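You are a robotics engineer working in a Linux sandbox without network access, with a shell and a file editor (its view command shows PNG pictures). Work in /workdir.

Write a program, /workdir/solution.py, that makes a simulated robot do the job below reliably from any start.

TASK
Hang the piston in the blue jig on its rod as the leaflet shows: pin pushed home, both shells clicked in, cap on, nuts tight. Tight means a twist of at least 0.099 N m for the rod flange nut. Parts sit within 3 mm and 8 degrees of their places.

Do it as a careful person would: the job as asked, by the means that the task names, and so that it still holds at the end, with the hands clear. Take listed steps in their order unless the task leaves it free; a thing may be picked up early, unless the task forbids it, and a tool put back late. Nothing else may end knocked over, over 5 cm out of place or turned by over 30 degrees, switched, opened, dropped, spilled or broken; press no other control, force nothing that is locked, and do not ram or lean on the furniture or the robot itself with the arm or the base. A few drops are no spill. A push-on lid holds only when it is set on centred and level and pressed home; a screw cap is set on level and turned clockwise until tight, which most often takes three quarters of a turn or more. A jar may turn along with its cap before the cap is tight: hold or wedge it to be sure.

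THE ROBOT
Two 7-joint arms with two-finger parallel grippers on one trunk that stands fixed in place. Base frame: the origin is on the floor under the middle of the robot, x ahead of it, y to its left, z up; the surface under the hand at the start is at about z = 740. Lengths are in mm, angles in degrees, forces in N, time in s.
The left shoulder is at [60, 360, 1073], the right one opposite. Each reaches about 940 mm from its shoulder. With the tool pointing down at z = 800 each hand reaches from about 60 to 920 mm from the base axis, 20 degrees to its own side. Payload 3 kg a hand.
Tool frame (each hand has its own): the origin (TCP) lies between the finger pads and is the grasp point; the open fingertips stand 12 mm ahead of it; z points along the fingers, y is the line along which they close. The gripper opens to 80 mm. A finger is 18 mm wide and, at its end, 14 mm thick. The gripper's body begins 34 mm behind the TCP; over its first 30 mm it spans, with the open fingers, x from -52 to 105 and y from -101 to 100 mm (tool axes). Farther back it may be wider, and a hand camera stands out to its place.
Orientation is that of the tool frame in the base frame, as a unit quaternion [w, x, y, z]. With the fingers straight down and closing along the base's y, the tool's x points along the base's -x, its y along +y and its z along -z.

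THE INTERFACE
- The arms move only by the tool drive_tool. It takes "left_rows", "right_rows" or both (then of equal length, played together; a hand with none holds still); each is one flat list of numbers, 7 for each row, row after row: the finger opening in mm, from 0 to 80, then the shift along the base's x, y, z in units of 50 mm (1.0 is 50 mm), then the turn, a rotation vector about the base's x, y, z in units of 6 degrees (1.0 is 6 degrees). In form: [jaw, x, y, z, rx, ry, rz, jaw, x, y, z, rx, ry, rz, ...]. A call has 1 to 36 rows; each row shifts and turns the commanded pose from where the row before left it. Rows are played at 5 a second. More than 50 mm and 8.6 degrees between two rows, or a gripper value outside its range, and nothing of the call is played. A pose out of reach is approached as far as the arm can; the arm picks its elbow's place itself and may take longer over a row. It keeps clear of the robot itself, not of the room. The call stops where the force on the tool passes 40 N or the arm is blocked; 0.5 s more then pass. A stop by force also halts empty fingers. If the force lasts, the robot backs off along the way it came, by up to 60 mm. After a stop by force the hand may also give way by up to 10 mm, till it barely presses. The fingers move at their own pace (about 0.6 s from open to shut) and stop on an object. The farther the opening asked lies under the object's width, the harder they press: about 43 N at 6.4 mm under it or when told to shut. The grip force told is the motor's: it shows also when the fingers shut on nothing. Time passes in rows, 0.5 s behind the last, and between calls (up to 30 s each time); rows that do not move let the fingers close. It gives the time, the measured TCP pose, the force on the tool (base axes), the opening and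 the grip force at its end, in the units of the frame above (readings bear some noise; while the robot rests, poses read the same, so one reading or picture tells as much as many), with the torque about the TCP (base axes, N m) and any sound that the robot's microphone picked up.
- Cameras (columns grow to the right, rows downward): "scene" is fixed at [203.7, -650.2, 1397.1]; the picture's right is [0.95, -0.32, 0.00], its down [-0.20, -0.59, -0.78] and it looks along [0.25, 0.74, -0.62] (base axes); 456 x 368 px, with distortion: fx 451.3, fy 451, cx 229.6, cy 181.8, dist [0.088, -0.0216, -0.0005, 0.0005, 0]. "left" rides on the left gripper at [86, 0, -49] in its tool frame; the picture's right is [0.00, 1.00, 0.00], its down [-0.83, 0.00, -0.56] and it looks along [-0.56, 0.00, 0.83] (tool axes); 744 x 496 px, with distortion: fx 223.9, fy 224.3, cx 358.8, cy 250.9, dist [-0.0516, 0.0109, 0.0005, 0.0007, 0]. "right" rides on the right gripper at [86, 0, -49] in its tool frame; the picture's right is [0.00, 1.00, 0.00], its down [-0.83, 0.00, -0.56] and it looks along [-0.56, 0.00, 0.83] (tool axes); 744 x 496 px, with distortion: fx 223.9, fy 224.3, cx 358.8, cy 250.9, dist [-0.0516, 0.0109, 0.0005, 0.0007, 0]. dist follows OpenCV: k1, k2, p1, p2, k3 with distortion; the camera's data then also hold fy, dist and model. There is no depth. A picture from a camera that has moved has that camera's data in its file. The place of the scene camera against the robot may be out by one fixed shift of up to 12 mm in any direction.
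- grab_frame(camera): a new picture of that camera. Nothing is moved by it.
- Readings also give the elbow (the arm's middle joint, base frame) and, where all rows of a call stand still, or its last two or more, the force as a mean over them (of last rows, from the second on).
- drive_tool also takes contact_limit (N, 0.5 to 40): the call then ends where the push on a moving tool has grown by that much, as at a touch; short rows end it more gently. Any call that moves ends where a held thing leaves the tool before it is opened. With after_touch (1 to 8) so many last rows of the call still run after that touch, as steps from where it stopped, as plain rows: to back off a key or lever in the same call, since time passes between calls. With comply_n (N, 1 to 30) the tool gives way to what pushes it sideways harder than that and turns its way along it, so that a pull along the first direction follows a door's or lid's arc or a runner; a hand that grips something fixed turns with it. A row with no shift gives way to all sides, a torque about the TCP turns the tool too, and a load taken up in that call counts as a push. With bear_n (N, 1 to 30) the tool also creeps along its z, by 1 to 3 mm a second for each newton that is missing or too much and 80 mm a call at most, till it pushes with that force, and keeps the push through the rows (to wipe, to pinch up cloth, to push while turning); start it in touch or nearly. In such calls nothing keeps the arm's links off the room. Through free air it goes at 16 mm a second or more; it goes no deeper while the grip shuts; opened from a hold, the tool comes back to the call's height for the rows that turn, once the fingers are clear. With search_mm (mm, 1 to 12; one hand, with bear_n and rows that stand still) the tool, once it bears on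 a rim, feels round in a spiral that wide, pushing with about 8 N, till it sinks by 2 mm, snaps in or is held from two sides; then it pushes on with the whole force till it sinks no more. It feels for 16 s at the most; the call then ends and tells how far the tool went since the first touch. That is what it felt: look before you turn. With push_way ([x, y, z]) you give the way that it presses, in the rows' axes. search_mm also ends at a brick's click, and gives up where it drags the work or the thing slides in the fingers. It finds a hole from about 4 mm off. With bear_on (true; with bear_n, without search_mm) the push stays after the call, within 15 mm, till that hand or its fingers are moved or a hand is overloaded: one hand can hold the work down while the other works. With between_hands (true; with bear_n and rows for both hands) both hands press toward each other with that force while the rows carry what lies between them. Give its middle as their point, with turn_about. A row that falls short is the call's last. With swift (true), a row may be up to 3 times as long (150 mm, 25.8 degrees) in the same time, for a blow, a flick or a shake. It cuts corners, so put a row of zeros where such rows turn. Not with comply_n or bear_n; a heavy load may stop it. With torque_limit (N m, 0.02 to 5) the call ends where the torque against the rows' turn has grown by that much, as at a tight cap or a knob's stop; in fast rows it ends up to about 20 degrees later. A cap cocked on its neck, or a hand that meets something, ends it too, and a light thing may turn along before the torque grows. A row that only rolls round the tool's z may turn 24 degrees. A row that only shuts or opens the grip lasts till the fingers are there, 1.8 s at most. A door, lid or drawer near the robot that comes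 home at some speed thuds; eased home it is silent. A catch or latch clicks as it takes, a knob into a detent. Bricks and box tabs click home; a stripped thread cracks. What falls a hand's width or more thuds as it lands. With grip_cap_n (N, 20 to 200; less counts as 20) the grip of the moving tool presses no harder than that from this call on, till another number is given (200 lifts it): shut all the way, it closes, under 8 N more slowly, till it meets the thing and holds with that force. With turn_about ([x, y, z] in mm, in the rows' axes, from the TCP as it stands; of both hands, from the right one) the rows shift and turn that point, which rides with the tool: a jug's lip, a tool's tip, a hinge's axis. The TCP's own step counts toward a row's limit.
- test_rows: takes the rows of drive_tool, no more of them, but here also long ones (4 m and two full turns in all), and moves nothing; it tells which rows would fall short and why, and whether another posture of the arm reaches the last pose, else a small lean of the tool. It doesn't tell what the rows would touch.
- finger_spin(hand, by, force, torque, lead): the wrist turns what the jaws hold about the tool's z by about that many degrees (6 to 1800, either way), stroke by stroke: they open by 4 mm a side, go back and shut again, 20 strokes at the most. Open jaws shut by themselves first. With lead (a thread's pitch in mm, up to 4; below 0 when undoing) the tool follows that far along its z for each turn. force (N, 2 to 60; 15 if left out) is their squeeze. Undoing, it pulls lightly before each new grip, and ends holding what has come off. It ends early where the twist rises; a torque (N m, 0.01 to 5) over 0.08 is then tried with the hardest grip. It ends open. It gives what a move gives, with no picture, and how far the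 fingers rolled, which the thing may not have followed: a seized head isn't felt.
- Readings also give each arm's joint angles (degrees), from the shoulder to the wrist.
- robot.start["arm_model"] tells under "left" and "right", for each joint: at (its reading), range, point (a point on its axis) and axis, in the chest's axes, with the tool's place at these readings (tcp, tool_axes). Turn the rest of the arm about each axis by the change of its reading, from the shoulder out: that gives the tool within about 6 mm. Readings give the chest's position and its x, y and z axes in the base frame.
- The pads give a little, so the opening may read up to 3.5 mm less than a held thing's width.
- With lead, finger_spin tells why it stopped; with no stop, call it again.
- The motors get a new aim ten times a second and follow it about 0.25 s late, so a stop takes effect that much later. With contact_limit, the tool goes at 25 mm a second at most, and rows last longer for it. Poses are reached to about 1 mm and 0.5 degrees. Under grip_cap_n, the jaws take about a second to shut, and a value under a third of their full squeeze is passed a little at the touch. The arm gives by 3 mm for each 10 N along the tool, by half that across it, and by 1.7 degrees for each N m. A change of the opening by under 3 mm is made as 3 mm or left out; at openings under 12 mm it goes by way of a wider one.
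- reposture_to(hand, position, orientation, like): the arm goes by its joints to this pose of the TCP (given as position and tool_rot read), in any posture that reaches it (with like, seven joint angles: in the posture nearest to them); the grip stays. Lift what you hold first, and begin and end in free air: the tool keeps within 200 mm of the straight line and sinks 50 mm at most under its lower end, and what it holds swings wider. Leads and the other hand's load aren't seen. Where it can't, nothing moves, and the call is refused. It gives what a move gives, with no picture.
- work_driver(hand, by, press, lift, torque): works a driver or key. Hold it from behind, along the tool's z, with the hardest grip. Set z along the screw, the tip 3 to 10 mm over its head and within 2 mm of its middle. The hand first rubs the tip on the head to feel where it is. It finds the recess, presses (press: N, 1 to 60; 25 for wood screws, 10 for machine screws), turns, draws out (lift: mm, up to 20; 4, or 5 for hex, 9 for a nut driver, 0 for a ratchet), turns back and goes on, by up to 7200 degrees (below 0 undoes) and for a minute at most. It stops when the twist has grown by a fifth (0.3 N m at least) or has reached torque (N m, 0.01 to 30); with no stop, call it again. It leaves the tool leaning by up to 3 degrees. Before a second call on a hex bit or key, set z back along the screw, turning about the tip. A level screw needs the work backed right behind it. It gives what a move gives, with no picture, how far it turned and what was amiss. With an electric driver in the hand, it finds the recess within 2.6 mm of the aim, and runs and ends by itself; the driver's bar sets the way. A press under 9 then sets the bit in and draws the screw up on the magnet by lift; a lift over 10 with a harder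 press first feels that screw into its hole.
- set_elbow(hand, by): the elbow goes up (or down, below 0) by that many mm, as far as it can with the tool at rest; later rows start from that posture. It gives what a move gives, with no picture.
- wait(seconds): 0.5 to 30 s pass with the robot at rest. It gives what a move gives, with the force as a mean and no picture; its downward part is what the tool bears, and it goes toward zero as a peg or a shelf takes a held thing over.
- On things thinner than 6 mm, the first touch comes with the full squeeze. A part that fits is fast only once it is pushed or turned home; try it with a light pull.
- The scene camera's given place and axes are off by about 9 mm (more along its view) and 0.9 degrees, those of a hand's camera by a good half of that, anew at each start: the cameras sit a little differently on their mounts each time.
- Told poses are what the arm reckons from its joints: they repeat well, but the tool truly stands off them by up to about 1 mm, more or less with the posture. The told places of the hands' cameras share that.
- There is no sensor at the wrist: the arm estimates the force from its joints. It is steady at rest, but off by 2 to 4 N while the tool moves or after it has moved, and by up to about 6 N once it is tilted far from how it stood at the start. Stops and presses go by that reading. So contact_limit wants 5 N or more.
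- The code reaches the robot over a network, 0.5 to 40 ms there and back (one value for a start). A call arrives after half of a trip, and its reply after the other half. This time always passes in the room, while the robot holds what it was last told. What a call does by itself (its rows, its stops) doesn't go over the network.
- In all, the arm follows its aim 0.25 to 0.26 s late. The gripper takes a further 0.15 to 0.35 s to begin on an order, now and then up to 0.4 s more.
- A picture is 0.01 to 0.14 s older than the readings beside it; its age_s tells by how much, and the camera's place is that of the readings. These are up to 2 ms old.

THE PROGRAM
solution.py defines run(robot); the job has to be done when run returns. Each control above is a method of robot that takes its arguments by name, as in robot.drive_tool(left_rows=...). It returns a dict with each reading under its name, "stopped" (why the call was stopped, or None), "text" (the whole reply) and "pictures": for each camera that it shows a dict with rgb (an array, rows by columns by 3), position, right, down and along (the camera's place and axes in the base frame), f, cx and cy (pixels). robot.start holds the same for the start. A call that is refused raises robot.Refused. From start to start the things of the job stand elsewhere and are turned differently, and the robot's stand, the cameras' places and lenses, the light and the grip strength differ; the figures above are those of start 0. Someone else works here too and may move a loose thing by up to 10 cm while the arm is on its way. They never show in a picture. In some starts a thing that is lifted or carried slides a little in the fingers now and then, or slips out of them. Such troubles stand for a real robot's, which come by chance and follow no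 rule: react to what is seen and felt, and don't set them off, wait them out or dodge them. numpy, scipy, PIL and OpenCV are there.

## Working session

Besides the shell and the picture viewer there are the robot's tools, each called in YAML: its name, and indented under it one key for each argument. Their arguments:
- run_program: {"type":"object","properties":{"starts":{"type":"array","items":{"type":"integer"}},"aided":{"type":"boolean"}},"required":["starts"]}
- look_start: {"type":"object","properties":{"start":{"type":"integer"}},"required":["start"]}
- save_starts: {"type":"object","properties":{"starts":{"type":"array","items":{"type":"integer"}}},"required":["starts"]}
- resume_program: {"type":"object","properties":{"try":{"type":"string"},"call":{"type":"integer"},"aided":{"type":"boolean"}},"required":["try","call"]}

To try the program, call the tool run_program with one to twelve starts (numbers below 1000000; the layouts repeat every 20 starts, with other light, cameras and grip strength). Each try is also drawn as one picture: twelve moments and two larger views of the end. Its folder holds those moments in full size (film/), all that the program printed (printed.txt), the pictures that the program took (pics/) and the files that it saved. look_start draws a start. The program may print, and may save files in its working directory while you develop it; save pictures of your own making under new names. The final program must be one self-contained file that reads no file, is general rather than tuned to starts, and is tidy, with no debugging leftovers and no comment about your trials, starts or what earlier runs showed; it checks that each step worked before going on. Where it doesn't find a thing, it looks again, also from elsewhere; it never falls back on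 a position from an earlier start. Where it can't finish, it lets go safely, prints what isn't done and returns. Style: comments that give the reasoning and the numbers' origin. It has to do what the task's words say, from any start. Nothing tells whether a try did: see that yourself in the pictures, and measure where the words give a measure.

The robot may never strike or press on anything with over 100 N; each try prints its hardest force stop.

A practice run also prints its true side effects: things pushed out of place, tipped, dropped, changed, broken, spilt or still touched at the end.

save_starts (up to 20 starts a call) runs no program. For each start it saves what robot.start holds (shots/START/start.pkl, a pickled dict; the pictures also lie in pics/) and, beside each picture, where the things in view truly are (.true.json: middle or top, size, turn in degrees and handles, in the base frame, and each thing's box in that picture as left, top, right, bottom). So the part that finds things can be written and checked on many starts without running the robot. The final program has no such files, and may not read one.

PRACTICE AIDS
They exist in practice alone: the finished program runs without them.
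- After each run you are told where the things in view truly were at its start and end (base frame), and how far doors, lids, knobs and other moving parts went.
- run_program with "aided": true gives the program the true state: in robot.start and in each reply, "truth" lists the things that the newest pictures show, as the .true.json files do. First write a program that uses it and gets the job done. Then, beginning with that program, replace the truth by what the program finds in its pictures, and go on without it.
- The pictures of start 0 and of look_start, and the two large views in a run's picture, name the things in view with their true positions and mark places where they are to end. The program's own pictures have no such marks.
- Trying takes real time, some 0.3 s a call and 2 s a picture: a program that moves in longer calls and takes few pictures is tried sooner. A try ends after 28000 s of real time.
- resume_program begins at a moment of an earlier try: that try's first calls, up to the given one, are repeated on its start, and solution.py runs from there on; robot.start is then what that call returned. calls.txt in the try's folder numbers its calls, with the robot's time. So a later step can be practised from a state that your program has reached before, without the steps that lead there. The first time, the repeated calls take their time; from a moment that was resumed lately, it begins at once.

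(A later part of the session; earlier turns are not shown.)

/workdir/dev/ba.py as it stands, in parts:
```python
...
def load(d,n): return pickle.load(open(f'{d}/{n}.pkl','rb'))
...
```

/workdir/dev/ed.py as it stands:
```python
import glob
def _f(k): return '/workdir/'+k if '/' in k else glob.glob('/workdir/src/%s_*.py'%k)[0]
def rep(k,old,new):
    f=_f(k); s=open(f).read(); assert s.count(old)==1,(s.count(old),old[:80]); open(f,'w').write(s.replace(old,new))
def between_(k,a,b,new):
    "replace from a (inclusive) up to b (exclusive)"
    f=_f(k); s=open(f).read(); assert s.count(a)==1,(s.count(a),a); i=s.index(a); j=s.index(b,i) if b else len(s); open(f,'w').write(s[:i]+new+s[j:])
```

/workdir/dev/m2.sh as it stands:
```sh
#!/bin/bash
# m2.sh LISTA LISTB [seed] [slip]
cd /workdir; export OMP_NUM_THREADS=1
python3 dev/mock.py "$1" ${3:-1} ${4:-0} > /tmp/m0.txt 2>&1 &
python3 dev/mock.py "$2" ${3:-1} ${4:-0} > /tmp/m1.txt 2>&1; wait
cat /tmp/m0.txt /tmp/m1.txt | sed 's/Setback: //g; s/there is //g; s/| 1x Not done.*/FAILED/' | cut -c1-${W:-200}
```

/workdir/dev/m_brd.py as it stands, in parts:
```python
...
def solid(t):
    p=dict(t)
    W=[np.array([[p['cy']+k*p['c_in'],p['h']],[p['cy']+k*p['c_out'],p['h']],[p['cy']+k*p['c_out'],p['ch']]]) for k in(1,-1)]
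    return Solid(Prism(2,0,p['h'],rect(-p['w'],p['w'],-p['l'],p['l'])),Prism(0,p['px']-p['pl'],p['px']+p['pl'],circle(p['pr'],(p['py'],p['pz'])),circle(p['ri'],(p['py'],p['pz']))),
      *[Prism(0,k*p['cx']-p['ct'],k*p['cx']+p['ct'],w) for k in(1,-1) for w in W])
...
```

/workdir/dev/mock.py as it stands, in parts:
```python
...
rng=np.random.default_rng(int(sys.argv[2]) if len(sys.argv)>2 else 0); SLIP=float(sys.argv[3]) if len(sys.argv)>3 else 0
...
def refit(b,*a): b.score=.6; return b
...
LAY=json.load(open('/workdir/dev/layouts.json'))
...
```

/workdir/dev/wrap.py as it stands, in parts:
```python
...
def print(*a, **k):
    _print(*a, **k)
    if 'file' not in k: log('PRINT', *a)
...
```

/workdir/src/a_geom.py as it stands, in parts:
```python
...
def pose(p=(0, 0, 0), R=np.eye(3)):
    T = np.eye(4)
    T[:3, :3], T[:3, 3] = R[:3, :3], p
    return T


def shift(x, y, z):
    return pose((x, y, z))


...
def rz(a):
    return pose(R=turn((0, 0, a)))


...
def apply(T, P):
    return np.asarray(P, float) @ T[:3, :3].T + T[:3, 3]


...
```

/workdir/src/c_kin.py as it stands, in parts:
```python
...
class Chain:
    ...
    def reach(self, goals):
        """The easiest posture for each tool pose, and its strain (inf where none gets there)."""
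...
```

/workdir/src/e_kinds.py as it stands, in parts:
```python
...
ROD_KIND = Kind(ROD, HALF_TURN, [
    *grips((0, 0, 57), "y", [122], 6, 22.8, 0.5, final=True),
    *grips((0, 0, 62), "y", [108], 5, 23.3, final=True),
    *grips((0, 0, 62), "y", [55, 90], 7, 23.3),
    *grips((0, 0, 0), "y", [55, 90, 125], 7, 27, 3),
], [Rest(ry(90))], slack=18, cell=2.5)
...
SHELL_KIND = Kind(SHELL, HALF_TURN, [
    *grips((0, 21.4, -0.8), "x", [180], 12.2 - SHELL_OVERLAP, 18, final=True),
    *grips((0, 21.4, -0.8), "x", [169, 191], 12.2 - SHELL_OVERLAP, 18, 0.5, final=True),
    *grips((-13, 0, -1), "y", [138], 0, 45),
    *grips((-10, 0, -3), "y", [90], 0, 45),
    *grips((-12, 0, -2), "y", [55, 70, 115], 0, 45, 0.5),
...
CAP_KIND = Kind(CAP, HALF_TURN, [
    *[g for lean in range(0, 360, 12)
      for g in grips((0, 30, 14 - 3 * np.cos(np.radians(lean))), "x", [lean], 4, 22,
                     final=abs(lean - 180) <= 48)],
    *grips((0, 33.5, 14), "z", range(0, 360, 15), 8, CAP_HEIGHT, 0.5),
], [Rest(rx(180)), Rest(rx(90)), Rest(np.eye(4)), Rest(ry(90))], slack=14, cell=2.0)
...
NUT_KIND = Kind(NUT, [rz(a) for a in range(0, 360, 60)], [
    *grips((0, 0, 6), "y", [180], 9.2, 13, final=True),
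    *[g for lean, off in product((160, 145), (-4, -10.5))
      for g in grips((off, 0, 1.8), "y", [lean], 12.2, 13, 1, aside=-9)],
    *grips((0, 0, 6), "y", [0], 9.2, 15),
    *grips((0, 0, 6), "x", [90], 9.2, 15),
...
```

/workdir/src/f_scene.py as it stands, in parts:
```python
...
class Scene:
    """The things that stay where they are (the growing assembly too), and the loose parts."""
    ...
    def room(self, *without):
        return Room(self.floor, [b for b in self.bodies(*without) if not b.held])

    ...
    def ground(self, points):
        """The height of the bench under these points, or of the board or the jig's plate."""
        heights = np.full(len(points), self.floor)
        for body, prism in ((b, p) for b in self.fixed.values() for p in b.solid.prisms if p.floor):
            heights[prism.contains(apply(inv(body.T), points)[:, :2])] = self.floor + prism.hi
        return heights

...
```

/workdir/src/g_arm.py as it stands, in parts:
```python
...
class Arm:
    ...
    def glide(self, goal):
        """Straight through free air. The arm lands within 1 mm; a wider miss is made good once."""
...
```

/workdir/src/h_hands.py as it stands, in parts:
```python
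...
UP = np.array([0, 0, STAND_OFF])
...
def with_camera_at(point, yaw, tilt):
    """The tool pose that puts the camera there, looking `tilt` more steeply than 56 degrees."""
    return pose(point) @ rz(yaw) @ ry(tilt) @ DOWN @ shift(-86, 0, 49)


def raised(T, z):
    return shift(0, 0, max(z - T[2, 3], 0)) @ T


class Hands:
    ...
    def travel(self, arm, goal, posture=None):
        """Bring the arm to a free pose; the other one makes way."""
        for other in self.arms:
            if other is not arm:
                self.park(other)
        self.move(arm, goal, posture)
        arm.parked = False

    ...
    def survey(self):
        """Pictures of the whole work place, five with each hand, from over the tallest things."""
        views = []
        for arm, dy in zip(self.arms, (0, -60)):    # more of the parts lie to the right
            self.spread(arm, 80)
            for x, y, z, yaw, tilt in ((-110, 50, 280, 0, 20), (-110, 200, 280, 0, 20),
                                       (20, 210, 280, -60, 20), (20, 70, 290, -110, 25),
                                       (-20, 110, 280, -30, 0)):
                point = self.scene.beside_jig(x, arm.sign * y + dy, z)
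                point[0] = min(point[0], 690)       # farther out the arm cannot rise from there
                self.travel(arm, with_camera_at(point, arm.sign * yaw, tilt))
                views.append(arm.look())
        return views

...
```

```bash
cd /workdir; cat src/c_kin.py src/g_arm.py; sed -n 303,312p src/h_hands.py; awk 'length>100{print FILENAME":"FNR": "length}' src/*.py; python3 -m pyflakes --version 2>&1 | head -1
```

```text
# ---------------------------------------------------------------------------------------------
# Arm kinematics, from the arm model that the robot gives at the start
# ---------------------------------------------------------------------------------------------

UTMOST = 1.5        # at a greater strain the joints leave no room to work
STRETCHED = 27.0    # the elbow's angle at which, by its offsets, the arm is at its longest


class Chain:
    """Forward and inverse kinematics of one arm, for many postures at once."""

    def __init__(self, model, chest):
        self.at = np.array(model["at"], float)
        self.lo, self.hi = np.array(model["range"], float).T
        self.lo[3] = STRETCHED      # past that the arm gets shorter again, and cannot come back
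        self.points = apply(chest, model["point"])
        self.axes = unit(np.array(model["axis"], float)) @ chest[:3, :3].T
        self.tool = chest @ pose(model["tcp"], squared(np.array(model["tool_axes"]).T))
        self.cross = np.cross(np.eye(3), self.axes[:, None])

    def forward(self, q):
        """Tool poses, and each joint's point and axis, for postures q (n x 7)."""
        a = np.radians(q - self.at)[:, :, None, None]
        turns = np.eye(3) + np.sin(a) * self.cross + (1 - np.cos(a)) * (self.cross @ self.cross)
        R, p = np.tile(np.eye(3), (len(q), 1, 1)), np.zeros((len(q), 3))
        points, axes = np.empty((2, len(q), 7, 3))
        for j in range(7):
            points[:, j], axes[:, j] = R @ self.points[j] + p, R @ self.axes[j]
            R = R @ turns[:, j]
            p = points[:, j] - R @ self.points[j]
        T = np.tile(np.eye(4), (len(q), 1, 1))
        T[:, :3, :3], T[:, :3, 3] = R @ self.tool[:3, :3], R @ self.tool[:3, 3] + p
        return T, points, axes

    def strain(self, q):
        """How awkward postures are, and its slope: joints near their ends, a straight wrist."""
        u = (2 * q - self.lo - self.hi) / (self.hi - self.lo)
        straight = np.exp(-(q[:, 5] / 20) ** 2)
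        cost = (u ** 8).sum(1) * 2 + 0.4 * (u[:, [0, 2, 4]] ** 2).sum(1) + straight
        slope = 16 * u ** 7
        slope[:, [0, 2, 4]] += 0.8 * u[:, [0, 2, 4]]
        slope *= 2 / (self.hi - self.lo)
        slope[:, 5] -= straight * q[:, 5] / 200
        return cost, slope

    def inverse(self, goals, q, rounds=45, ease=True, joints=7):
        """Postures for the tool poses, from the seeds q, and which of them get there.

        With `ease` the elbow drifts to where the strain is least. Only the first `joints` move.
        """
        q = np.array(q, float)
        for k in range(rounds + 1):
            T, points, axes = self.forward(q)
            spin = Rotation.from_matrix(goals[:, :3, :3] @ T[:, :3, :3].transpose(0, 2, 1))
            # 300 mm of shift weigh as much as one radian: about the length of a link.
            miss = np.c_[(goals[:, :3, 3] - T[:, :3, 3]) / 300, spin.as_rotvec()]
            if k == rounds:
                return q, norm(miss) < 0.004
            Jt = np.concatenate([np.cross(axes, T[:, None, :3, 3] - points) / 300, axes], 2)
            Jt[:, joints:] = 0
            J = Jt.transpose(0, 2, 1)
            free = np.zeros_like(q)
            if ease and k < rounds - 6:
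                free = np.clip(-25 * self.strain(q)[1], -0.15, 0.15)
            rest = miss[..., None] - J @ free[..., None]
            step = (Jt @ np.linalg.solve(J @ Jt + 0.002 * np.eye(6), rest))[..., 0] + free
            step /= np.maximum(1, np.abs(step).max(1, keepdims=True) / 0.4)
            q = np.clip(q + np.degrees(step), self.lo + 5, self.hi - 5)

    def reach(self, goals):
        """The easiest posture for each tool pose, and its strain (inf where none gets there)."""
        # The elbow upright or swung either way, and the last joint in either half of its range.
        seeds = np.array([[j1, 10, j3, 120, j5, 50, j7] for j7 in (-130, 30)
                          for j1, j3, j5 in ((15, 0, 0), (50, -40, 50), (10, 30, -80))], float)
        q, there = self.inverse(np.repeat(goals, len(seeds), 0), np.tile(seeds, (len(goals), 1)))
        cost = self.strain(q)[0]
        cost[~there | (cost > UTMOST)] = np.inf
        best = np.arange(len(goals)) * len(seeds) + cost.reshape(-1, len(seeds)).argmin(1)
        return q[best], cost[best]

    def course(self, q0, q1, halvings=3):
        """Postures from q0 to q1 with the TCP on a straight line.

        They lie so close that the TCP strays by under 15 mm on the joints' way between them.
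        """
        q = np.linspace(q0, q1, 3)
        first, middle, last = self.forward(q)[0]
        halfway = pose((first + last)[:3, 3] / 2, middle)
        if not halvings or gap(middle, halfway)[0] < 15 and np.abs(q1 - q0).max() < 80:
            return [q0, q1]
        on_line, there = self.inverse(halfway[None], q[1:2], 20, ease=False)
        mid = on_line[0] if there[0] else q[1]
        return self.course(q0, mid, halvings - 1)[:-1] + self.course(mid, q1, halvings - 1)

    def balls(self, q):
        """Centres and radii of balls that cover the forearm and the wrist."""
        T, points, axes = self.forward(q)
        elbow, wrist, tcp, back = points[:, 3], points[:, 4], T[:, :3, 3], -T[:, :3, 2]
        centres = [wrist + s * (elbow - wrist) for s in (0, 0.2, 0.4, 0.7, 1)]
        # The forearm holds the wrist by a plate, on the side that faces the other arm at the start.
        centres += [centre - 72 * np.sign(self.points[0, 1]) * axes[:, 5] for centre in centres[:2]]
        centres += [tcp + d * back for d in (130, 170, 210, 250)]
        return np.stack(centres, 1), np.array([55, 55, 60, 65, 75, 56, 50] + [50] * 4)


# ---------------------------------------------------------------------------------------------
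# Room for the hand
# ---------------------------------------------------------------------------------------------

# The half of the hand at y >= 0 as boxes in the tool frame: a finger in three pieces (y from its
# pad), the gripper's body, the box on its back and the camera on its stalk.
HAND_LO = np.array([[-9, 0, -6], [-9.5, 6, -15], [-10.5, 9, -34],
                    [-25, 0, -135], [-52, 0, -95], [25, 0, -90]])
HAND_HI = np.array([[9, 14.4, 12.2], [9.5, 21, -6], [10.5, 26, -15],
                    [25, 104, -34], [-25, 18, -42], [107, 25, -35]])
IS_FINGER = np.array([1, 1, 1, 0, 0, 0])
SPARE = 4.5 * (1 - IS_FINGER)       # the body is measured less well than the fingers
FAR = 40.0                          # clearances are not told apart beyond this


def hand_boxes(count, shut, opened):
    """The hand's boxes with the fingers anywhere between two openings, for `count` poses."""
    lo, hi = (np.tile(corner, (count, 1, 1)) for corner in (HAND_LO, HAND_HI))
    lo[..., 1] += np.outer(np.broadcast_to(shut, count) / 2, IS_FINGER)
    hi[..., 1] += np.outer(np.broadcast_to(opened, count) / 2, IS_FINGER)
    return lo, hi


def hand_height(tools, opened):
    """The z of the hand's lowest point at each tool pose."""
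    lo, hi = hand_boxes(len(tools), 0, opened)
    up = tools[:, None, 2, :3].copy()
    up[..., 1] = -np.abs(up[..., 1])
    return (tools[:, None, 2, 3] + np.minimum(up * lo, up * hi).sum(2) - SPARE).min(1)


class Room:
    """What is in the way at one moment: a cloud of points, and all that is under a floor."""

    def __init__(self, floor, bodies):
        self.floor = floor
        self.points = np.vstack([apply(b.T, b.solid.skin) for b in bodies] + [[0, 0, -1000]])
        self.tree = cKDTree(self.points)

    def for_hand(self, tools, shut, opened, swept=0.0):
        """The hand's distance from the points at each pose, and over `swept` mm back along z."""
        lo, hi = hand_boxes(len(tools), shut, opened)
        lo[..., 2] -= swept
        clear = np.full(len(tools), FAR)
        for i, tool in enumerate(tools):
            centre = apply(tool, (0, 0, -70 - swept / 2))
            near = self.tree.query_ball_point(centre, 125 + FAR + swept / 2)
            if near:
                P = (self.points[near] - tool[:3, 3]) @ tool[:3, :3]
                P[:, 1] = np.abs(P[:, 1])
                out = np.maximum(np.maximum(lo[i, :, None] - P, P - hi[i, :, None]), 0)
                clear[i] = min(FAR, (np.sqrt((out * out).sum(2).min(1)) - SPARE).min())
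        return clear

    def for_balls(self, centres, radii=0.0):
        """Clearance of each set of balls (or points) from the points and the floor."""
        distance = self.tree.query(centres, distance_upper_bound=FAR + np.max(radii))[0]
        return np.minimum((np.minimum(distance, centres[..., 2] - self.floor) - radii).min(-1), FAR)


# ---------------------------------------------------------------------------------------------
# One arm
# ---------------------------------------------------------------------------------------------

TOUCH = 8.0     # a touch: the force reading wanders by up to 6 N when the tool is tilted


class Arm:
    """Moves in absolute poses. `aim` follows the commanded pose, from which rows are counted."""

    def __init__(self, robot, side, readings, sounds):
        self.robot, self.side, self.readings, self.sounds = robot, side, readings, sounds
        self.sign = 1 if side == "left" else -1
        chest = pose(readings["chest position"], squared(np.array(readings["chest axes"]).T))
        self.chain = Chain(readings["arm_model"][side], chest)
        self.mount = Body(None, np.eye(4), (6, 6, 6, 0.7, 0.7, 0.7))
        self.tool_in_camera = inv(told_camera(readings["pictures"][side])) @ self.tool
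        self.aim, self.jaw, self.parked = self.tool, 80.0, False
        self.part, self.grip, self.held_width = None, None, 0.0
        self.way_out = None     # a free pose, while the hand is in among things

    @property
    def tool(self):
        w, *xyz = self.readings[self.side + "_tool_rot"]
        R = Rotation.from_quat([*xyz, w]).as_matrix()
        return pose(self.readings[self.side + "_position"], R)

    @property
    def joints(self):
        return np.array(self.readings[self.side + "_joint angles"], float)

    @property
    def width(self):
        return float(self.readings[self.side + "_width"])

    def call(self, control, **arguments):
        """Run one of the robot's controls, and return why it stopped ("" if it did not)."""
        try:
            reply = getattr(self.robot, control)(**arguments)
        except self.robot.Refused as refusal:
            return f"refused: {refusal}"
        self.readings.update(reply)
        self.sounds.append(str(reply.get("heard", "")))
        stopped = reply["stopped"] or ""
        if self.part and ("left the tool" in stopped or self.width < self.held_width / 2):
            part, self.part, self.aim = self.part, None, self.tool
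            part.lose(self.tool)
            raise Setback(f"the {part.name} slipped out of the fingers")
        return stopped

    def drive(self, row, count=1, **options):
        rows = [float(x) for x in (self.jaw, *row)] * count
        return self.call("drive_tool", **{self.side + "_rows": rows}, **options)

    def look(self):
        picture = self.robot.grab_frame(camera=self.side)["pictures"][self.side]
        # The arm may still creep a little after a move; the picture's own data are the newest.
        return View(picture, told_camera(picture) @ self.tool_in_camera, self.width, self.mount)

    def set_jaw(self, opening):
        self.jaw = float(np.clip(opening, 0, 80))
        if abs(self.width - self.jaw) > 1.5 and self.drive(np.zeros(6)):
            self.aim = self.tool    # a stop by force halts the fingers too, short of their grip
            self.drive(np.zeros(6))

    def line(self, goal, step, **options):
        """Rows along the straight way to the goal; 8 degrees a row is just under the limit."""
        start = self.aim
        d, w = goal[:3, 3] - start[:3, 3], turn_of(goal @ inv(start))
        count = int(np.ceil(max(norm(d) / step, norm(w) / 8, 1)))
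        self.aim = goal
        for done in range(0, count, 36):
            stopped = self.drive(np.r_[d / 50, w / 6] / count, min(36, count - done), **options)
            if "as much as was asked" in stopped:
                # After a touch the commanded pose lies on the line, as far along as the tool.
                share = np.clip((self.tool[:3, 3] - start[:3, 3]) @ d / (d @ d + 1e-6), 0, 1)
                self.aim = pose(start[:3, 3] + share * d, turn(share * w) @ start[:3, :3])
                return True
            if stopped:
                self.aim = self.tool
                if "contact_limit" in options and "passed its limit" in stopped:
                    return True
                raise Setback(f"the {self.side} arm was stopped ({stopped[:80]})")
        return False

    def glide(self, goal):
        """Straight through free air. The arm lands within 1 mm; a wider miss is made good once."""
        for limit in (1.6, 4.0):
            self.line(goal, 25 if self.part else 40)
            if np.max(gap(self.tool, goal)) < limit:
                return
            self.aim = self.tool
        raise Setback(f"the {self.side} arm fell short")

    def creep(self, goal, force=TOUCH, step=4.0):
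        """Slowly toward the goal; tell whether a touch of that force ended the move."""
        return self.line(goal, step, contact_limit=force)

    def swing(self, goal, posture):
        """By the joints; tell whether the robot found a way."""
        x, y, z, w = Rotation.from_matrix(goal[:3, :3]).as_quat().tolist()
        stopped = self.call("reposture_to", hand=self.side, position=goal[:3, 3].tolist(),
                            orientation=[w, x, y, z], like=posture.tolist())
        there = not stopped and np.max(gap(self.tool, goal)) < 5
        self.aim = goal if there else self.tool
        return there

    def withdraw(self):
        if self.way_out is not None:
            goal, self.way_out = self.way_out, None
            self.glide(goal)

    def clearance(self, room, tools):
        """The least room that the hand and what it holds have at any of these poses."""
        least = min(room.for_hand(tools, self.width, self.width).min(),
                    hand_height(tools, self.width).min() - room.floor)
        if self.part:
            skin = apply(self.part.body.T, self.part.solid.skin[::3])
            least = min(least, room.for_balls(apply_all(tools, skin)).min())
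        return least
                part.body = None

        if part.lost_over_seat:
            look(np.r_[part.last[:2], part.seat.at(0)[2, 3]], 150)
        if part.last is not None:
            look(np.r_[part.last[:2], scene.floor + 10], 150)
        if max(finds) < SURE:
            scene.take_stock(self.survey())
            part.body, points = None, []
            for body in part.hunches:
src/d_vision.py:84: 103
src/d_vision.py:258: 101
src/f_scene.py:86: 101
src/f_scene.py:182: 106
src/h_hands.py:40: 101
src/h_hands.py:144: 102
src/i_job.py:396: 102
python3.13: No module named pyflakes
```

```bash
cd /workdir; cat dev/mock.py | sed -n 95,200p | cut -c1-260; python3 - <<'EOF'
import json,numpy as np
L=json.load(open('/workdir/dev/layouts.json'))
print(type(L), (L[0] if isinstance(L,list) else L['0']))
EOF
```

```text
    ups, overs = (np.array([raised(T, z) for z in levels]) for T in (start, goal))
    q_ups, up = chain.inverse(ups, np.tile(arm.joints, (len(levels), 1)), 25, ease=False)
    q_overs, over = chain.inverse(overs, np.tile(posture, (len(levels), 1)), 25, ease=False)
    names={id(b):n for n,b in h.scene.fixed.items()}; names.update({id(q.body):q.name for q in h.scene.loose})
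    out=[]
    for k in range(len(levels)):
        if not (up[k] and over[k]): out.append('ik'); continue
        stops = np.array(chain.course(q_ups[k], q_overs[k]))
        q = np.vstack([spaced(a, b, 4) for a, b in zip(stops, stops[1:])]); T=chain.forward(q)[0]
        b=room.for_balls(*chain.balls(q)).min(); c=arm.clearance(room,T)
        if b>10 and c>MARGIN: break
        w=lambda f:min([(f(Room(-1e4,[x])),names[id(x)][:4]) for x in h.scene.bodies() if not x.held]+[(f(Room(740,[])),'flo')])
        out.append(('B%.0f%s'%w(lambda r:r.for_balls(*chain.balls(q)).min()) if b<=10 else '')+('H%.0f%s'%w(lambda r:arm.clearance(r,T)) if c<=MARGIN else ''))
    if len(out)>=3 and levels[len(out)-1]>860: log('WHY',arm.part.name[:3],arm.side[0],tl(shift(*-h.scene.beside_jig(0,0))@start),'->',tl(shift(*-h.scene.beside_jig(0,0))@goal),(posture-arm.joints).round().astype(int).tolist(),' '.join(out))
def hop(h,a,g,q):
    if os.environ.get('HI') and a.part and a.part.name[:3] in os.environ['HI']: why_high(h,a,g,q)
    r=_hop(h,a,g,q)
    if not r: log('HOPFAIL',a.side,tl(a.aim),a.joints.round(),'->',tl(g),None if q is None else q.round())
    return r
Hands.hop=hop
Hands.check_grip=lambda *a:True
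def refit(b,*a): b.score=.6; return b
def dropped(sc,part,at):
    for k in range(200):
        rest=part.kind.rests[rng.integers(len(part.kind.rests))]
        T=shift(*(np.r_[at[:2]+rng.normal(0,8+k,2),740]))@rz(rng.uniform(0,360))@rest.T
        P=apply(T,part.solid.skin); r=sc.room()
        inside=any(p.contains(apply(inv(b.T),P)[:,:2]).any() for b in sc.fixed.values() for p in b.solid.prisms if p.floor)
        if not inside and r.tree.query(P)[0].min()>4: return part.lying(T,rest.prior)
def locate(sc,part,views,centre,half):
    if part.body is None and S.get('drag') is not None: T=S.pop('drag'); part.body=part.lying(pose(part.last-apply(T,part.solid.middle))@T,FLAT)
    if part.body is None: part.body=dropped(sc,part,part.last); log('lies',part.name,part.middle.round(),part.body.T[2,:3].round(1))
    return True
Scene.locate=locate
LAY=json.load(open('/workdir/dev/layouts.json'))
def look_over(j):
    sc=j.scene; t=LAY[str(S['start']%20)]; P=shift(*t['piston'],740); sc.floor=740.
    sc.fixed={'jig':Body(JIG,P),'piston':Body(PISTON,P@shift(0,0,43)),'neighbour':Body(NEIGHBOUR,P),'tray':Body(TRAY,P@shift(30,-430,0)),
      'leaflet':Body(LEAFLET,shift(*t['leaflet'][:2],740)@rz(t['leaflet'][2])@shift(-98,0,0)),'board':Body(BOARD,shift(*t['board'][:2],740)@rz(t['board'][2]))}
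    for p in sc.loose:
        if p.kind is PIN_KIND: T=sc.fixed['board'].T@PIN_ON_BOARD
        else:
            x,y,a=t[p.name]
            for k in range(60):
                T=shift(x,y,740+8*(k>30 and p.kind is SHELL_KIND))@rz((a+rng.normal(0,8)) if p.kind is ROD_KIND else float(os.environ["YAW"]) if "YAW" in os.environ and p.kind is SHELL_KIND else rng.uniform(0,360))@p.kind.rests[0].T
                if sc.room().tree.query(apply(T,p.solid.skin))[0].min()>4: break
        p.body=p.lying(T,FLAT)
    for a in j.hands.arms: a.glide(raised(a.aim,1080))
    j.hands.travel(j.hands.arms[0],with_camera_at((520,80,1170),0,20)); j.hands.survey()
Job.look_over=look_over
for s in eval(sys.argv[1]):
    rng=np.random.default_rng([s,int(sys.argv[2]) if len(sys.argv)>2 else 0]); L.clear(); S.update(carry=[],why=0,start=s,calls=0,grip=0,picks=[],worst=0); t0=time.time(); out=io.StringIO()
    try:
        with contextlib.redirect_stdout(sys.stderr if V else out): j=S['job']=Job(Rob()); TRIES=3+10*bool(SLIP); j.run()
    except Exception: out.write(traceback.format_exc()[-600:])
    msgs=[l for l in out.getvalue().splitlines() if 'slip' not in l]; cnt={m:msgs.count(m) for m in msgs}
    print(s,'calls',S['calls'],'%.0fs'%(time.time()-t0),' '.join(S['picks']),'worst %.1f'%S['worst'],'|',' | '.join('%dx %s'%(c,m[:70]) for m,c in cnt.items() if not m.startswith('Done')),flush=True)
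    for l in [l for l in L if l.startswith(('HOPFAIL','SHORT','REPOST'))][:3]+[l for l in L if l.startswith('WHY')]: print('     ',l)
    if os.environ.get('H'): print('      carry',' '.join('%s%s%.0f/%d:%.0f'%(c[0],c[3],c[1],c[2],100*np.mean(c[4][:6])) for c in S['carry']),'RISK %.0f'%sum(100*np.mean(c[4][:6]) for c in S['carry'] if c[0]!='rod'))
<class 'dict'> {'piston': [500.0, 0.0], 'leaflet': [798.0, 22.0, 8.0], 'board': [610.0, -153.0, 354.0], 'rod': [406.0, 174.0, -149.0], 'cap': [593.0, 78.0, -42.0], 'copper shell': [570.0, -300.0, 143.0], 'silver shell': [342.0, 44.0, 119.0], 'first nut': [326.0, -141.0, 0], 'second nut': [453.0, -159.0, 0]}
```

```bash
cd /workdir; python3 - <<'EOF'
import json,numpy as np
L=json.load(open('/workdir/dev/layouts.json'))
for k in ['piston','leaflet','board','rod','cap','copper shell','silver shell','first nut','second nut']:
    A=np.array([np.array(t[k][:2])-(np.array(t['piston']) if k!='piston' else 0) for t in L.values()])
    print(k,A.min(0),A.max(0), [round(t[k][2]) for t in L.values()] if k in('leaflet','board','rod') else '')
    if k not in('leaflet','board'): print('   ',A.astype(int).tolist())
EOF
```

```text
piston [ 450. -100.] [750. 100.] 
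    [[500, 0], [650, 50], [450, 50], [550, -50], [750, 0], [550, 50], [600, 100], [500, 0], [650, 0], [600, 0], [700, 50], [650, 0], [600, -100], [600, 0], [500, 0], [700, 50], [500, -100], [650, 50], [650, 50], [650, -50]]
leaflet [225. -49.] [320.  74.] [8, 0, 1, -7, 0, 4, 10, 5, 0, 0, 0, -1, -7, 0, -2, 0, 15, 0, -4, 0]
board [ -69. -211.] [ 110. -143.] [354, 355, 7, 1, 10, 357, 19, 10, 356, 357, 11, 355, 359, 7, 9, 6, 347, 328, 358, 336]
rod [-135.  107.] [ 48. 209.] [-149, -164, -94, 173, 177, -163, -160, -173, -164, 166, -159, -164, -172, 180, -154, 163, -170, -176, -167, -178]
    [[-94, 174], [27, 171], [-70, 107], [-66, 132], [-15, 182], [-69, 133], [-33, 146], [-72, 124], [-32, 209], [-2, 123], [26, 125], [-133, 167], [-135, 139], [-99, 130], [1, 200], [48, 194], [-92, 192], [-112, 144], [-67, 148], [-121, 117]]
cap [-179.  -92.] [141. 241.] 
    [[93, 78], [-133, -92], [73, 119], [141, 234], [-151, 55], [80, 191], [-126, 236], [104, 34], [-97, 25], [-99, -24], [-179, 227], [-109, -53], [-66, 241], [66, 239], [85, 95], [-168, 176], [86, 76], [94, 141], [98, 187], [55, 196]]
copper shell [-170. -323.] [168.  18.] 
    [[70, -300], [-124, -191], [-148, 18], [-170, -180], [44, -93], [29, -317], [-167, -102], [17, -89], [-108, -203], [97, -161], [-149, -42], [168, -7], [-112, -273], [67, -201], [-148, -26], [-85, -160], [-145, -58], [119, -47], [-120, 8], [6, -323]]
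silver shell [-195. -270.] [110.  95.] 
    [[-158, 44], [-177, -247], [109, -144], [-101, -16], [-137, -184], [-195, -113], [-3, -255], [-69, -161], [-123, -39], [-154, -138], [79, -127], [46, -149], [13, -77], [65, -270], [95, -18], [-189, -117], [-144, 95], [-58, -125], [110, 77], [-177, -141]]
first nut [-219. -279.] [139. 246.] 
    [[-174, -141], [-197, 61], [-131, -234], [16, -96], [-31, -115], [116, -62], [-86, -30], [-199, -154], [89, 40], [-145, -1], [-134, 129], [-180, -279], [139, -275], [91, -89], [68, -124], [-61, 82], [-219, -120], [-180, -11], [-104, -47], [-29, 246]]
second nut [-219. -313.] [135.  75.] 
    [[-47, -159], [135, -168], [-114, -194], [70, -47], [-144, -129], [64, 21], [-208, -237], [-55, -118], [-151, -189], [-219, -27], [-27, -313], [-156, 54], [-178, 10], [-154, -26], [0, -73], [-80, -302], [-118, 5], [-34, 75], [-118, -92], [-72, -8]]
```

```bash
cd /workdir; python3 - <<'EOF'
exec(open('/workdir/dev/ed.py').read())
rep('dev/mock.py',"def refit(b,*a): b.score","def refit(b,*a,**k): b.score")
rep('dev/mock.py',"t=LAY[str(S['start']%20)];","t=LAY[str(S['start']%20)] if S['start']<1000 else randlay();")
rep('dev/mock.py',"""                if sc.room().tree.query(apply(T,p.solid.skin))[0].min()>4: break
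""","""                if S['start']>=1000:
                    if p.kind is not ROD_KIND: T=shift(*(P[:2,3]+rng.uniform(*ZONE[p.kind])),740)@rz(rng.uniform(0,360))@p.kind.rests[0].T
                    W=apply(T,p.solid.skin)
                    if cKDTree(sc.room().points[:,:2]).query(W[:,:2])[0].min()>6 and sc.ground(W).max()<741: break
                elif sc.room().tree.query(apply(T,p.solid.skin))[0].min()>4: break
""")
rep('dev/mock.py',"def look_over(j):","""ZONE={CAP_KIND:((-185,-100),(145,245)),SHELL_KIND:((-200,-325),(170,100)),NUT_KIND:((-220,-315),(140,250))}
def randlay():
    U=rng.uniform; p=np.array([rng.choice(np.arange(450,751,50)),rng.choice(np.arange(-100,101,50))],float)
    t={'piston':p,'leaflet':[*(p+U((225,-50),(320,75))),U(-15,15)],'board':[*(p+U((-70,-210),(110,-150))),U(-25,25)],'rod':[*(p+U((-135,120),(50,210))),U(160,210)]}
    t.update({n:(0,0,0) for n in ('cap','copper shell','silver shell','first nut','second nut')}); return t
def look_over(j):""")
EOF
W=230 timeout 575 dev/m2.sh "range(1000,1012)" "range(1012,1024)" 1 0 2>&1 | tail -40
```

```text
      SHORT right [306, -358, 817] t22 y30 [ -1.  -4.   5. 169. -16.  35. -11.]
1005 calls 109 14s (early) (early) DRAG rl pl worst 0.8 | 3x no room to push the pin FAILED
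      WHY pin [ -25. -120.   17.] yaw [  0.   0. -14.] 32
      WHY dragged pin [-42. -42.   0.] right [658, -71, 780] t18 y100 1.4
1006 calls 380 70s (early) (early) DRAG (early) (early) DRAG (early) (early) DRAG rl* pr pr cr cr sr sl cl cl DRAG DRAG DRAG worst 1.2 | 6x no room to take the first nut FAILED
      WHY first nut [106. -29.   6.] yaw [  -0.   -0. -165.] 48
1007 calls 411 29s rl pl pl cr cl cr sl sr cr cl fl sl worst 1.9 | 
1008 calls 393 40s rr pr cl* cl sl sl sl cl cl fl sr sl worst 1.4 | 1x the right arm fell short
      HOPFAIL left [264, -15, 824] t66 y-110 [ 52.  42.  26. 110. -42. 101.  -8.] -> [262, 79, 818] t90 y65 [-16.  42.  27. 166. 120.  85. -29.]
      SHORT right [247, -335, 802] t35 y-19 [  8.   1.  -6. 169.  16.  44.   4.]
      SHORT right [247, -335, 802] t35 y-19 [  6.   1.  -5. 169.  16.  44.   4.]
1009 calls 409 38s rl rl pl cr* cl cl cr sr sr cr cr fr sr worst 1.6 | 1x no clear way for the left arm
      HOPFAIL left [409, 238, 801] t18 y-175 [ -31.   16.   39.  154. -109.   14.  -63.] -> [495, 50, 887] t72 y-0 [  50.   23.   -2.  140. -126.   60. -194.]
      HOPFAIL left [420, 200, 1080] t0 y-0 [ 10. -28.  13. 145.   7.  63.  18.] -> [495, 50, 887] t72 y-0 [  50.   23.   -2.  140. -126.   60. -194.]
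1010 calls 351 31s rr pr cl cl sl sl sl cr cr fr sr worst 1.3 | 
1011 calls 380 39s rr pl cl cl sl sl sl cl cl fl fl sr worst 1.4 | 
1012 calls 22 1s  worst 3.8 | 3x the left arm fell short FAILED
      HOPFAIL left [584, 80, 1095] t20 y-0 [16. 20. 11. 87.  5. 92. 26.] -> [704, -50, 945] t20 y-0 [ 28.  72.   9.  32.   2. 109.  32.]
      HOPFAIL left [420, 200, 1080] t0 y-0 [ 10. -28.  13. 145.   7.  63.  18.] -> [704, -50, 945] t20 y-0 [ 28.  72.   9.  32.   2. 109.  32.]
      SHORT left [704, -50, 945] t20 y-0 [ 29.  80.   9.  32.   1. 113.  32.]
1013 calls 499 61s (early) (early) DRAG (early) (early) DRAG rr pr cr cr cr sr* sl cl* cl fr sr* sl worst 1.6 | 
      WHY copper shell [103.  -3.   9.] yaw [-113.   26.  113.] 28
      WHY dragged copper shell [ 23. -55.   0.] right [853, -61, 772] t18 y20 5.6
      WHY dragged copper shell [-23. -55.   0.] right [844, -118, 772] t18 y160 4.6
1014 calls 411 47s rl rl pl cr cr cr cr sl sl sl cl cl fl fl sl worst 1.3 | 
1015 calls 341 22s rr pr cr cr sr sr cl cl fl sr worst 1.4 | 
1016 calls 403 27s rr pr cr cr cr cl sl sr sl cl cl fl sl worst 1.4 | 
1017 calls 424 30s rr pl cr cr cr sr sl cl cl fl fr sl sl worst 1.1 | 
1018 calls 18 2s  worst 3.0 | 3x the left arm fell short | 3x no clear way for the left arm FAILED
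      HOPFAIL left [584, 80, 1095] t20 y-0 [16. 20. 11. 87.  5. 92. 26.] -> [704, 0, 945] t20 y-0 [ 25.  68.   6.  32.   4. 103.  28.]
      HOPFAIL left [420, 200, 1080] t0 y-0 [ 10. -28.  13. 145.   7.  63.  18.] -> [704, 0, 945] t20 y-0 [ 25.  68.   6.  32.   4. 103.  28.]
      SHORT left [704, 0, 945] t20 y-0 [ 24.  68.   8.  32.   2. 103.  29.]
1019 calls 378 25s rr pr cr cl cl sr sr cr cr fr sr worst 1.5 | 
1020 calls 384 27s rl* rl pl cr cr cr sr sr cr cl fl sl worst 1.2 | 
      HOPFAIL left [431, -16, 801] t18 y80 [   5.   39.   45.  119.  -52.   57. -196.] -> [596, -53, 922] t72 y-140 [ 55.  41.  -2.  94. -74.  79. -46.]
1021 calls 368 29s rl pr pr cr cr sr* sl cl cl fr* sr worst 1.4 | 
1022 calls 371 37s rr pr cr cr cl sr sl cl cl fl fl sl worst 1.4 | 
1023 calls 416 47s (early) (early) DRAG rl pr cl cl cl sr sr sr cr cr fr sr worst 1.3 | 
      WHY copper shell [155.  61.   9.] yaw [ 43.  82. -43.] 28
      WHY dragged copper shell [ 0. 60.  0.] left [854, 68, 773] t35 y180 1.2
```

```bash
cd /workdir; grep -v "^     " /tmp/m0.txt | head -6 | cut -c1-220; sed -n 1,60p dev/mock.py | cut -c1-220
```

```text
1000 calls 359 27s (early) (early) pr rl pr cr cr sr* sr cl cl fl sl worst 1.2 | 
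1001 calls 22 1s  worst 3.8 | 3x Setback: the left arm fell short | 1x Not done: find the jig and the parts; move the parts that lie close to
1002 calls 363 25s rr pl cr* cr cr sr sl cl cl fr sr worst 1.4 | 
1003 calls 363 19s rr pr cr cr sr sr cl cl fr sl worst 1.2 | 
1004 calls 422 37s rr* pl pl cr cr cr sr* sl cl cl fr sl worst 1.5 | 1x Setback: the right arm fell short
1005 calls 109 14s (early) (early) DRAG rl pl worst 0.8 | 3x Setback: there is no room to push the pin | 1x Not done: push the pin home; click the copper shell into the rod; clic
# mock.py STARTS [seed] [slip prob]: planning only, perfect vision, kinematic robot
import sys,os
src=open('/workdir/dev/common.py').read(); exec(src)
import io,contextlib,traceback
st0=pickle.load(open('/workdir/shots/0/start.pkl','rb'))
rng=np.random.default_rng(int(sys.argv[2]) if len(sys.argv)>2 else 0); SLIP=float(sys.argv[3]) if len(sys.argv)>3 else 0
V=int(os.environ.get('V',0)); L=[]; S={}
def log(*a):
    L.append(' '.join(str(x) for x in a))
    if V: print(L[-1],file=sys.stderr)
def tl(T): return '%s t%.0f y%.0f'%(T[:3,3].round().astype(int).tolist(),angle(T[:3,2],(0,0,-1)),np.degrees(np.arctan2(-T[1,0],-T[0,0])))
class Rob:
    Refused=KeyError
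    def __init__(s): s.start=dict(st0)
def setarm(a,T,q,w=None):
    x,y,z,ww=Rotation.from_matrix(T[:3,:3]).as_quat(); r=a.readings; h=a.side
    r[h+'_position']=T[:3,3].tolist(); r[h+'_tool_rot']=[ww,x,y,z]; r[h+'_joint angles']=q
    if w is not None: r[h+'_width']=w
def note(a):
    if a.part and S['picks']:
        c=S['carry'][-1]; c[1]=max(c[1],apply(a.tool,a.part.middle)[2]-740); c[2]+=1
        P=apply(a.tool,a.part.middle); c[4].append(S['job'].scene.risk(P[None]))
def call(a,control,**k):
    S['calls']+=1; T=a.tool; q=a.joints; stop=''
    if control=='reposture_to':
        w,*v=k['orientation']; T=pose(k['position'],Rotation.from_quat([*v,w]).as_matrix()); q,ok=a.chain.inverse(T[None],np.array([k['like']]),20,ease=False); q=q[0]
        if not ok[0]: log('REPOSTURE unreachable',tl(T)); return 'refused'
        setarm(a,T,q); note(a)
    elif control=='set_elbow': pass
    elif control=='finger_spin':
        setarm(a,shift(0,0,-3)@T,q,20); a.readings['fingers rolled']=2100; return 'the torque asked for'
    else:
        rows=np.reshape(k[a.side+'_rows'],(-1,7)); d=rows[:,1:4].sum(0)*50; w=rows[:,4:].sum(0)*6
        G=pose(T[:3,3]+d,turn(w)@T[:3,:3])
        if norm(d)+norm(w)>0:
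            for P in between(T,G,40,10):
                q,ok=a.chain.inverse(P[None],q[None],10); q=q[0]
            if not ok[0]: log('SHORT',a.side,tl(G),q.round()); G=a.chain.forward(q[None])[0][0]
            S['worst']=max(S['worst'],a.chain.strain(q[None])[0][0])
        jaw=rows[0,0]; setarm(a,G,q,max(jaw,S['grip']) if jaw==0 else jaw)
        note(a)
        if jaw>0 and S.get('shut'): S['grip']=0
        S['shut']=jaw==0
        if S.get('touch') and 'contact_limit' in k and abs(d[2]+12)<.1: stop='as much as was asked'; setarm(a,shift(0,0,9)@G,q)
        if k.get('contact_limit',0)>(33 if os.environ.get('LU') else 20): a.sounds.append('snap')
        if a.part and 'contact_limit' not in k and d[2]>30 and rng.random()<SLIP:
            part,a.part,a.aim=a.part,None,a.tool; part.lose(a.tool); setarm(a,G,q,0); S['grip']=0; raise Setback('slip '+part.name)
    return stop
Arm.call=call
Arm.look=lambda a:None
_pick=Hands.pick
def pick(h,p,o):
    S['carry'].append([p.name[:3],0,0,'F',[]]); S['grip']=p.kind.width[o.index]; S['shut']=0; S['picks'].append(p.name[0]+o.arm.side[0]+'*'*int(o.opened>p.kind.width[o.index]+p.kind.slack[o.index]+1)); log('PICK',p.name,
Hands.pick=pick
_pd=Hands.put_down
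def pd(h,a): S['carry'][-1][3]='p'; _pd(h,a)
Hands.put_down=pd
_drag=Hands.drag
def drag(h,p,r):
    S['drag']=p.body.T; m=p.middle; S['picks'].append('DRAG'); S['touch']=1
```

```bash
cd /workdir; cat > /tmp/t.py <<'EOF'
exec(open('/workdir/dev/common.py').read())
st0=pickle.load(open('/workdir/shots/0/start.pkl','rb'))
class Rob:
    Refused=KeyError
    def __init__(s): s.start=dict(st0)
h=Hands(Rob(),Scene([]))
for P in [(650,-50),(700,50),(750,0),(750,-100),(750,100),(700,-100),(800,0),(600,-100)]:
  out=[]
  for arm,dy in zip(h.arms,(0,-60)):
    for x, y, z, yaw, tilt in ((-110, 50, 280, 0, 20), (-110, 200, 280, 0, 20),(20, 210, 280, -60, 20), (20, 70, 290, -110, 25),(-20, 110, 280, -30, 0)):
        p=np.array([P[0]+x,P[1]+arm.sign*y+dy,740.+z]); old=max(p[0]-690,0)
        tools=np.array([shift(-d,0,0)@with_camera_at(p,arm.sign*yaw,tilt) for d in range(0,250,20)])
        q,s=arm.chain.reach(pose(UP)@tools); ok=np.isfinite(s)&(q[:,3]>40)
        out.append('%d/%d(%d)'%(old,20*ok.argmax(),q[int(round(old/20)),3]))
  print(P,*out)
EOF
python3 /tmp/t.py
```

```text
(650, -50) 0/0(80) 0/0(98) 0/0(66) 0/0(73) 0/0(74) 0/0(99) 0/0(106) 0/0(86) 0/0(101) 0/0(93)
(700, 50) 0/0(79) 0/0(91) 30/0(77) 30/0(90) 0/0(71) 0/0(73) 0/0(89) 30/0(72) 30/0(83) 0/0(65)
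(750, 0) 0/0(45) 0/0(71) 80/40(66) 80/0(78) 40/20(58) 0/0(60) 0/0(76) 80/20(75) 80/0(89) 40/0(69)
(750, -100) 0/60(32) 0/0(58) 80/100(36) 80/80(47) 40/80(32) 0/0(72) 0/0(78) 80/0(83) 80/0(103) 40/0(78)
(750, 100) 0/0(66) 0/0(77) 80/20(79) 80/0(95) 40/0(73) 0/20(32) 0/0(67) 80/60(59) 80/40(69) 40/40(47)
(700, -100) 0/0(45) 0/0(79) 30/40(46) 30/20(53) 0/20(32) 0/0(89) 0/0(94) 30/0(86) 30/0(105) 0/0(82)
(800, 0) 0/60(32) 0/0(42) 130/100(62) 130/60(76) 90/80(53) 0/40(32) 0/0(51) 130/80(71) 130/20(87) 90/60(64)
(600, -100) 0/0(85) 0/0(105) 0/0(74) 0/0(73) 0/0(80) 0/0(114) 0/0(118) 0/0(103) 0/0(117) 0/0(109)
```

```bash
cd /workdir; python3 - <<'EOF'
exec(open('/workdir/dev/ed.py').read())
rep('h','''                point[0] = min(point[0], 690)       # farther out the arm cannot rise from there
                self.travel(arm, with_camera_at(point, arm.sign * yaw, tilt))
''','''                tool = with_camera_at(point, arm.sign * yaw, tilt)
                # A far pose is drawn in till the arm can rise from it with its elbow still bent.
                tools = np.array([shift(-back, 0, 0) @ tool for back in range(0, 300, 20)])
                postures, strain = arm.chain.reach(pose(2 * UP) @ tools)
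                self.travel(arm, tools[np.argmax(np.isfinite(strain) & (postures[:, 3] > 45))])
''')
EOF
cat > /tmp/dbg.py <<'EOF'
import sys
src=open('/workdir/dev/mock.py').read()
src=src.replace("    for a in j.hands.arms: a.glide(raised(a.aim,1080))","    print('LAY',t['piston'],[(p.name[:6],(p.middle-P[:3,3])[:2].round().tolist()) for p in sc.loose],'board',(np.array(t['board'])-[*t['piston'],0]).round(),'leaflet',(np.array(t['leaflet'])-[*t['piston'],0]).round(),file=sys.__stdout__)\n    for a in j.hands.arms: a.glide(raised(a.aim,1080))")
exec(src)
EOF
V=1 python3 /tmp/dbg.py "[1005]" 1 2>&1 | cut -c1-330 | tail -22; V=1 python3 /tmp/dbg.py "[1006]" 1 2>&1 | cut -c1-330 | grep -v PICK | head -30
```

```text
 best pin [ -25. -120.   17.] None
WHY pin [ -25. -120.   17.] yaw [  0.   0. -14.] 32
 best pin [ -25. -120.   17.] None
WHY dragged pin [-42. -42.   0.] right [658, -71, 780] t18 y100 1.4
 best rod [ -7. 180.  11.] left 4 14.4 [748, 229, 756] t18 y-11
 best rod [ -7. 180.  11.] left 4 14.4 [748, 229, 756] t18 y-11
 best rod [ -7. 180.  11.] left 4 12.5 [748, 229, 756] t18 y-11
PICK rod left grip 2 cost 12.5 [748, 229, 756] t18 y-11
CHOSE fit the rod left 0 cost 3.5 [745, 50, 846] t72 y-180 [  24.   45.    5.   98. -138.   42.  -28.]
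 best pin [ -67. -162.   17.] left 96 14.5 [654, -106, 765] t20 y-14
 best pin [ -67. -162.   17.] left 96 14.5 [654, -106, 765] t20 y-14
 best pin [ -67. -162.   17.] left 96 13.0 [654, -106, 765] t20 y-14
PICK pin left grip 2 cost 13.0 [654, -106, 765] t20 y-14
CHOSE fit the pin left 22 cost 3.2 [700, 54, 790] t36 y10 [ 36.  47. -10.  98.  86.  20. -43.]
Setback: there is no room to push the pin
Setback: there is no room to push the pin
Setback: there is no room to push the pin
Not done: push the pin home; click the copper shell into the rod; click the silver shell into the cap; put the cap on; tighten the first nut; turn the piston square again; tighten the second nut; turn the piston square again
LAY [750.  50.] [('rod', [-7.0, 180.0]), ('cap', [-130.0, -15.0]), ('pin', [-25.0, -120.0]), ('copper', [39.0, -95.0]), ('silver', [-82.0, -81.0]), ('first ', [-128.0, 119.0]), ('second', [-218.0, 164.0])] board [ -34. -159.  -14.] leaflet [274. -50. -15.]
1005 calls 109 15s (early) (early) DRAG rl pl worst 0.8 | 
      WHY pin [ -25. -120.   17.] yaw [  0.   0. -14.] 32
      WHY dragged pin [-42. -42.   0.] right [658, -71, 780] t18 y100 1.4
 best first nut [106. -29.   6.] None
WHY first nut [106. -29.   6.] yaw [  -0.   -0. -165.] 48
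 best first nut [106. -29.   6.] None
Setback: there is no room to take the first nut
 best first nut [106. -29.   6.] None
 best first nut [106. -29.   6.] None
Setback: there is no room to take the first nut
 best first nut [106. -29.   6.] None
 best first nut [106. -29.   6.] None
Setback: there is no room to take the first nut
 best rod [ -3. 144.  11.] left 4 20.8 [444, 30, 756] t18 y-30
 best rod [ -3. 144.  11.] left 4 20.8 [444, 30, 756] t18 y-30
 best rod [ -3. 144.  11.] left 4 18.9 [444, 30, 756] t18 y-30
CHOSE fit the rod left 0 cost 3.0 [445, -100, 846] t72 y-180 [  58.   32.    5.  123. -108.   65.  -26.]
 best pin [   5. -134.   17.] right 72 27.8 [485, -234, 765] t27 y0
 best pin [   5. -134.   17.] right 72 27.8 [485, -234, 765] t27 y0
 best pin [   5. -134.   17.] right 72 25.9 [485, -234, 765] t27 y0
 best pin [-170.  -70.    9.] right 120 14.3 [285, -141, 757] t20 y-100
 best pin [-170.  -70.    9.] right 120 14.3 [285, -141, 757] t20 y-100
 best pin [-170.  -70.    9.] right 120 12.8 [285, -141, 757] t20 y-100
CHOSE fit the pin right 26 cost 3.2 [400, -96, 790] t36 y10 [ 50.  21.  -4. 140. -56.  42.  91.]
CHOSE push the pin left 1 cost 4.1 [404, -120, 790] t27 y-0 [105.  46. -43. 125.  21.  10.  54.]
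 best copper shell [  24. -306.    9.] right 30 27.8 [483, -409, 761] t25 y167
 best copper shell [  24. -306.    9.] right 30 27.8 [483, -409, 761] t25 y167
 best copper shell [  24. -306.    9.] right 30 25.9 [483, -409, 761] t25 y167
 best copper shell [ 110. -290.   11.] right 2 14.7 [575, -381, 772] t11 y-150
 best copper shell [ 110. -290.   11.] right 2 14.7 [575, -381, 772] t11 y-150
 best copper shell [ 110. -290.   11.] right 2 13.2 [575, -381, 772] t11 y-150
CHOSE fit the copper shell right 1 cost 4.2 [450, -121, 908] t0 y90 [ 16.   1.  15. 145.  -0.  34. -58.]
CHOSE press the copper shell right 1 cost 2.1 [456, -100, 898] t50 y-0 [ 13.  29.  13. 107.  14.  90.  21.]
```

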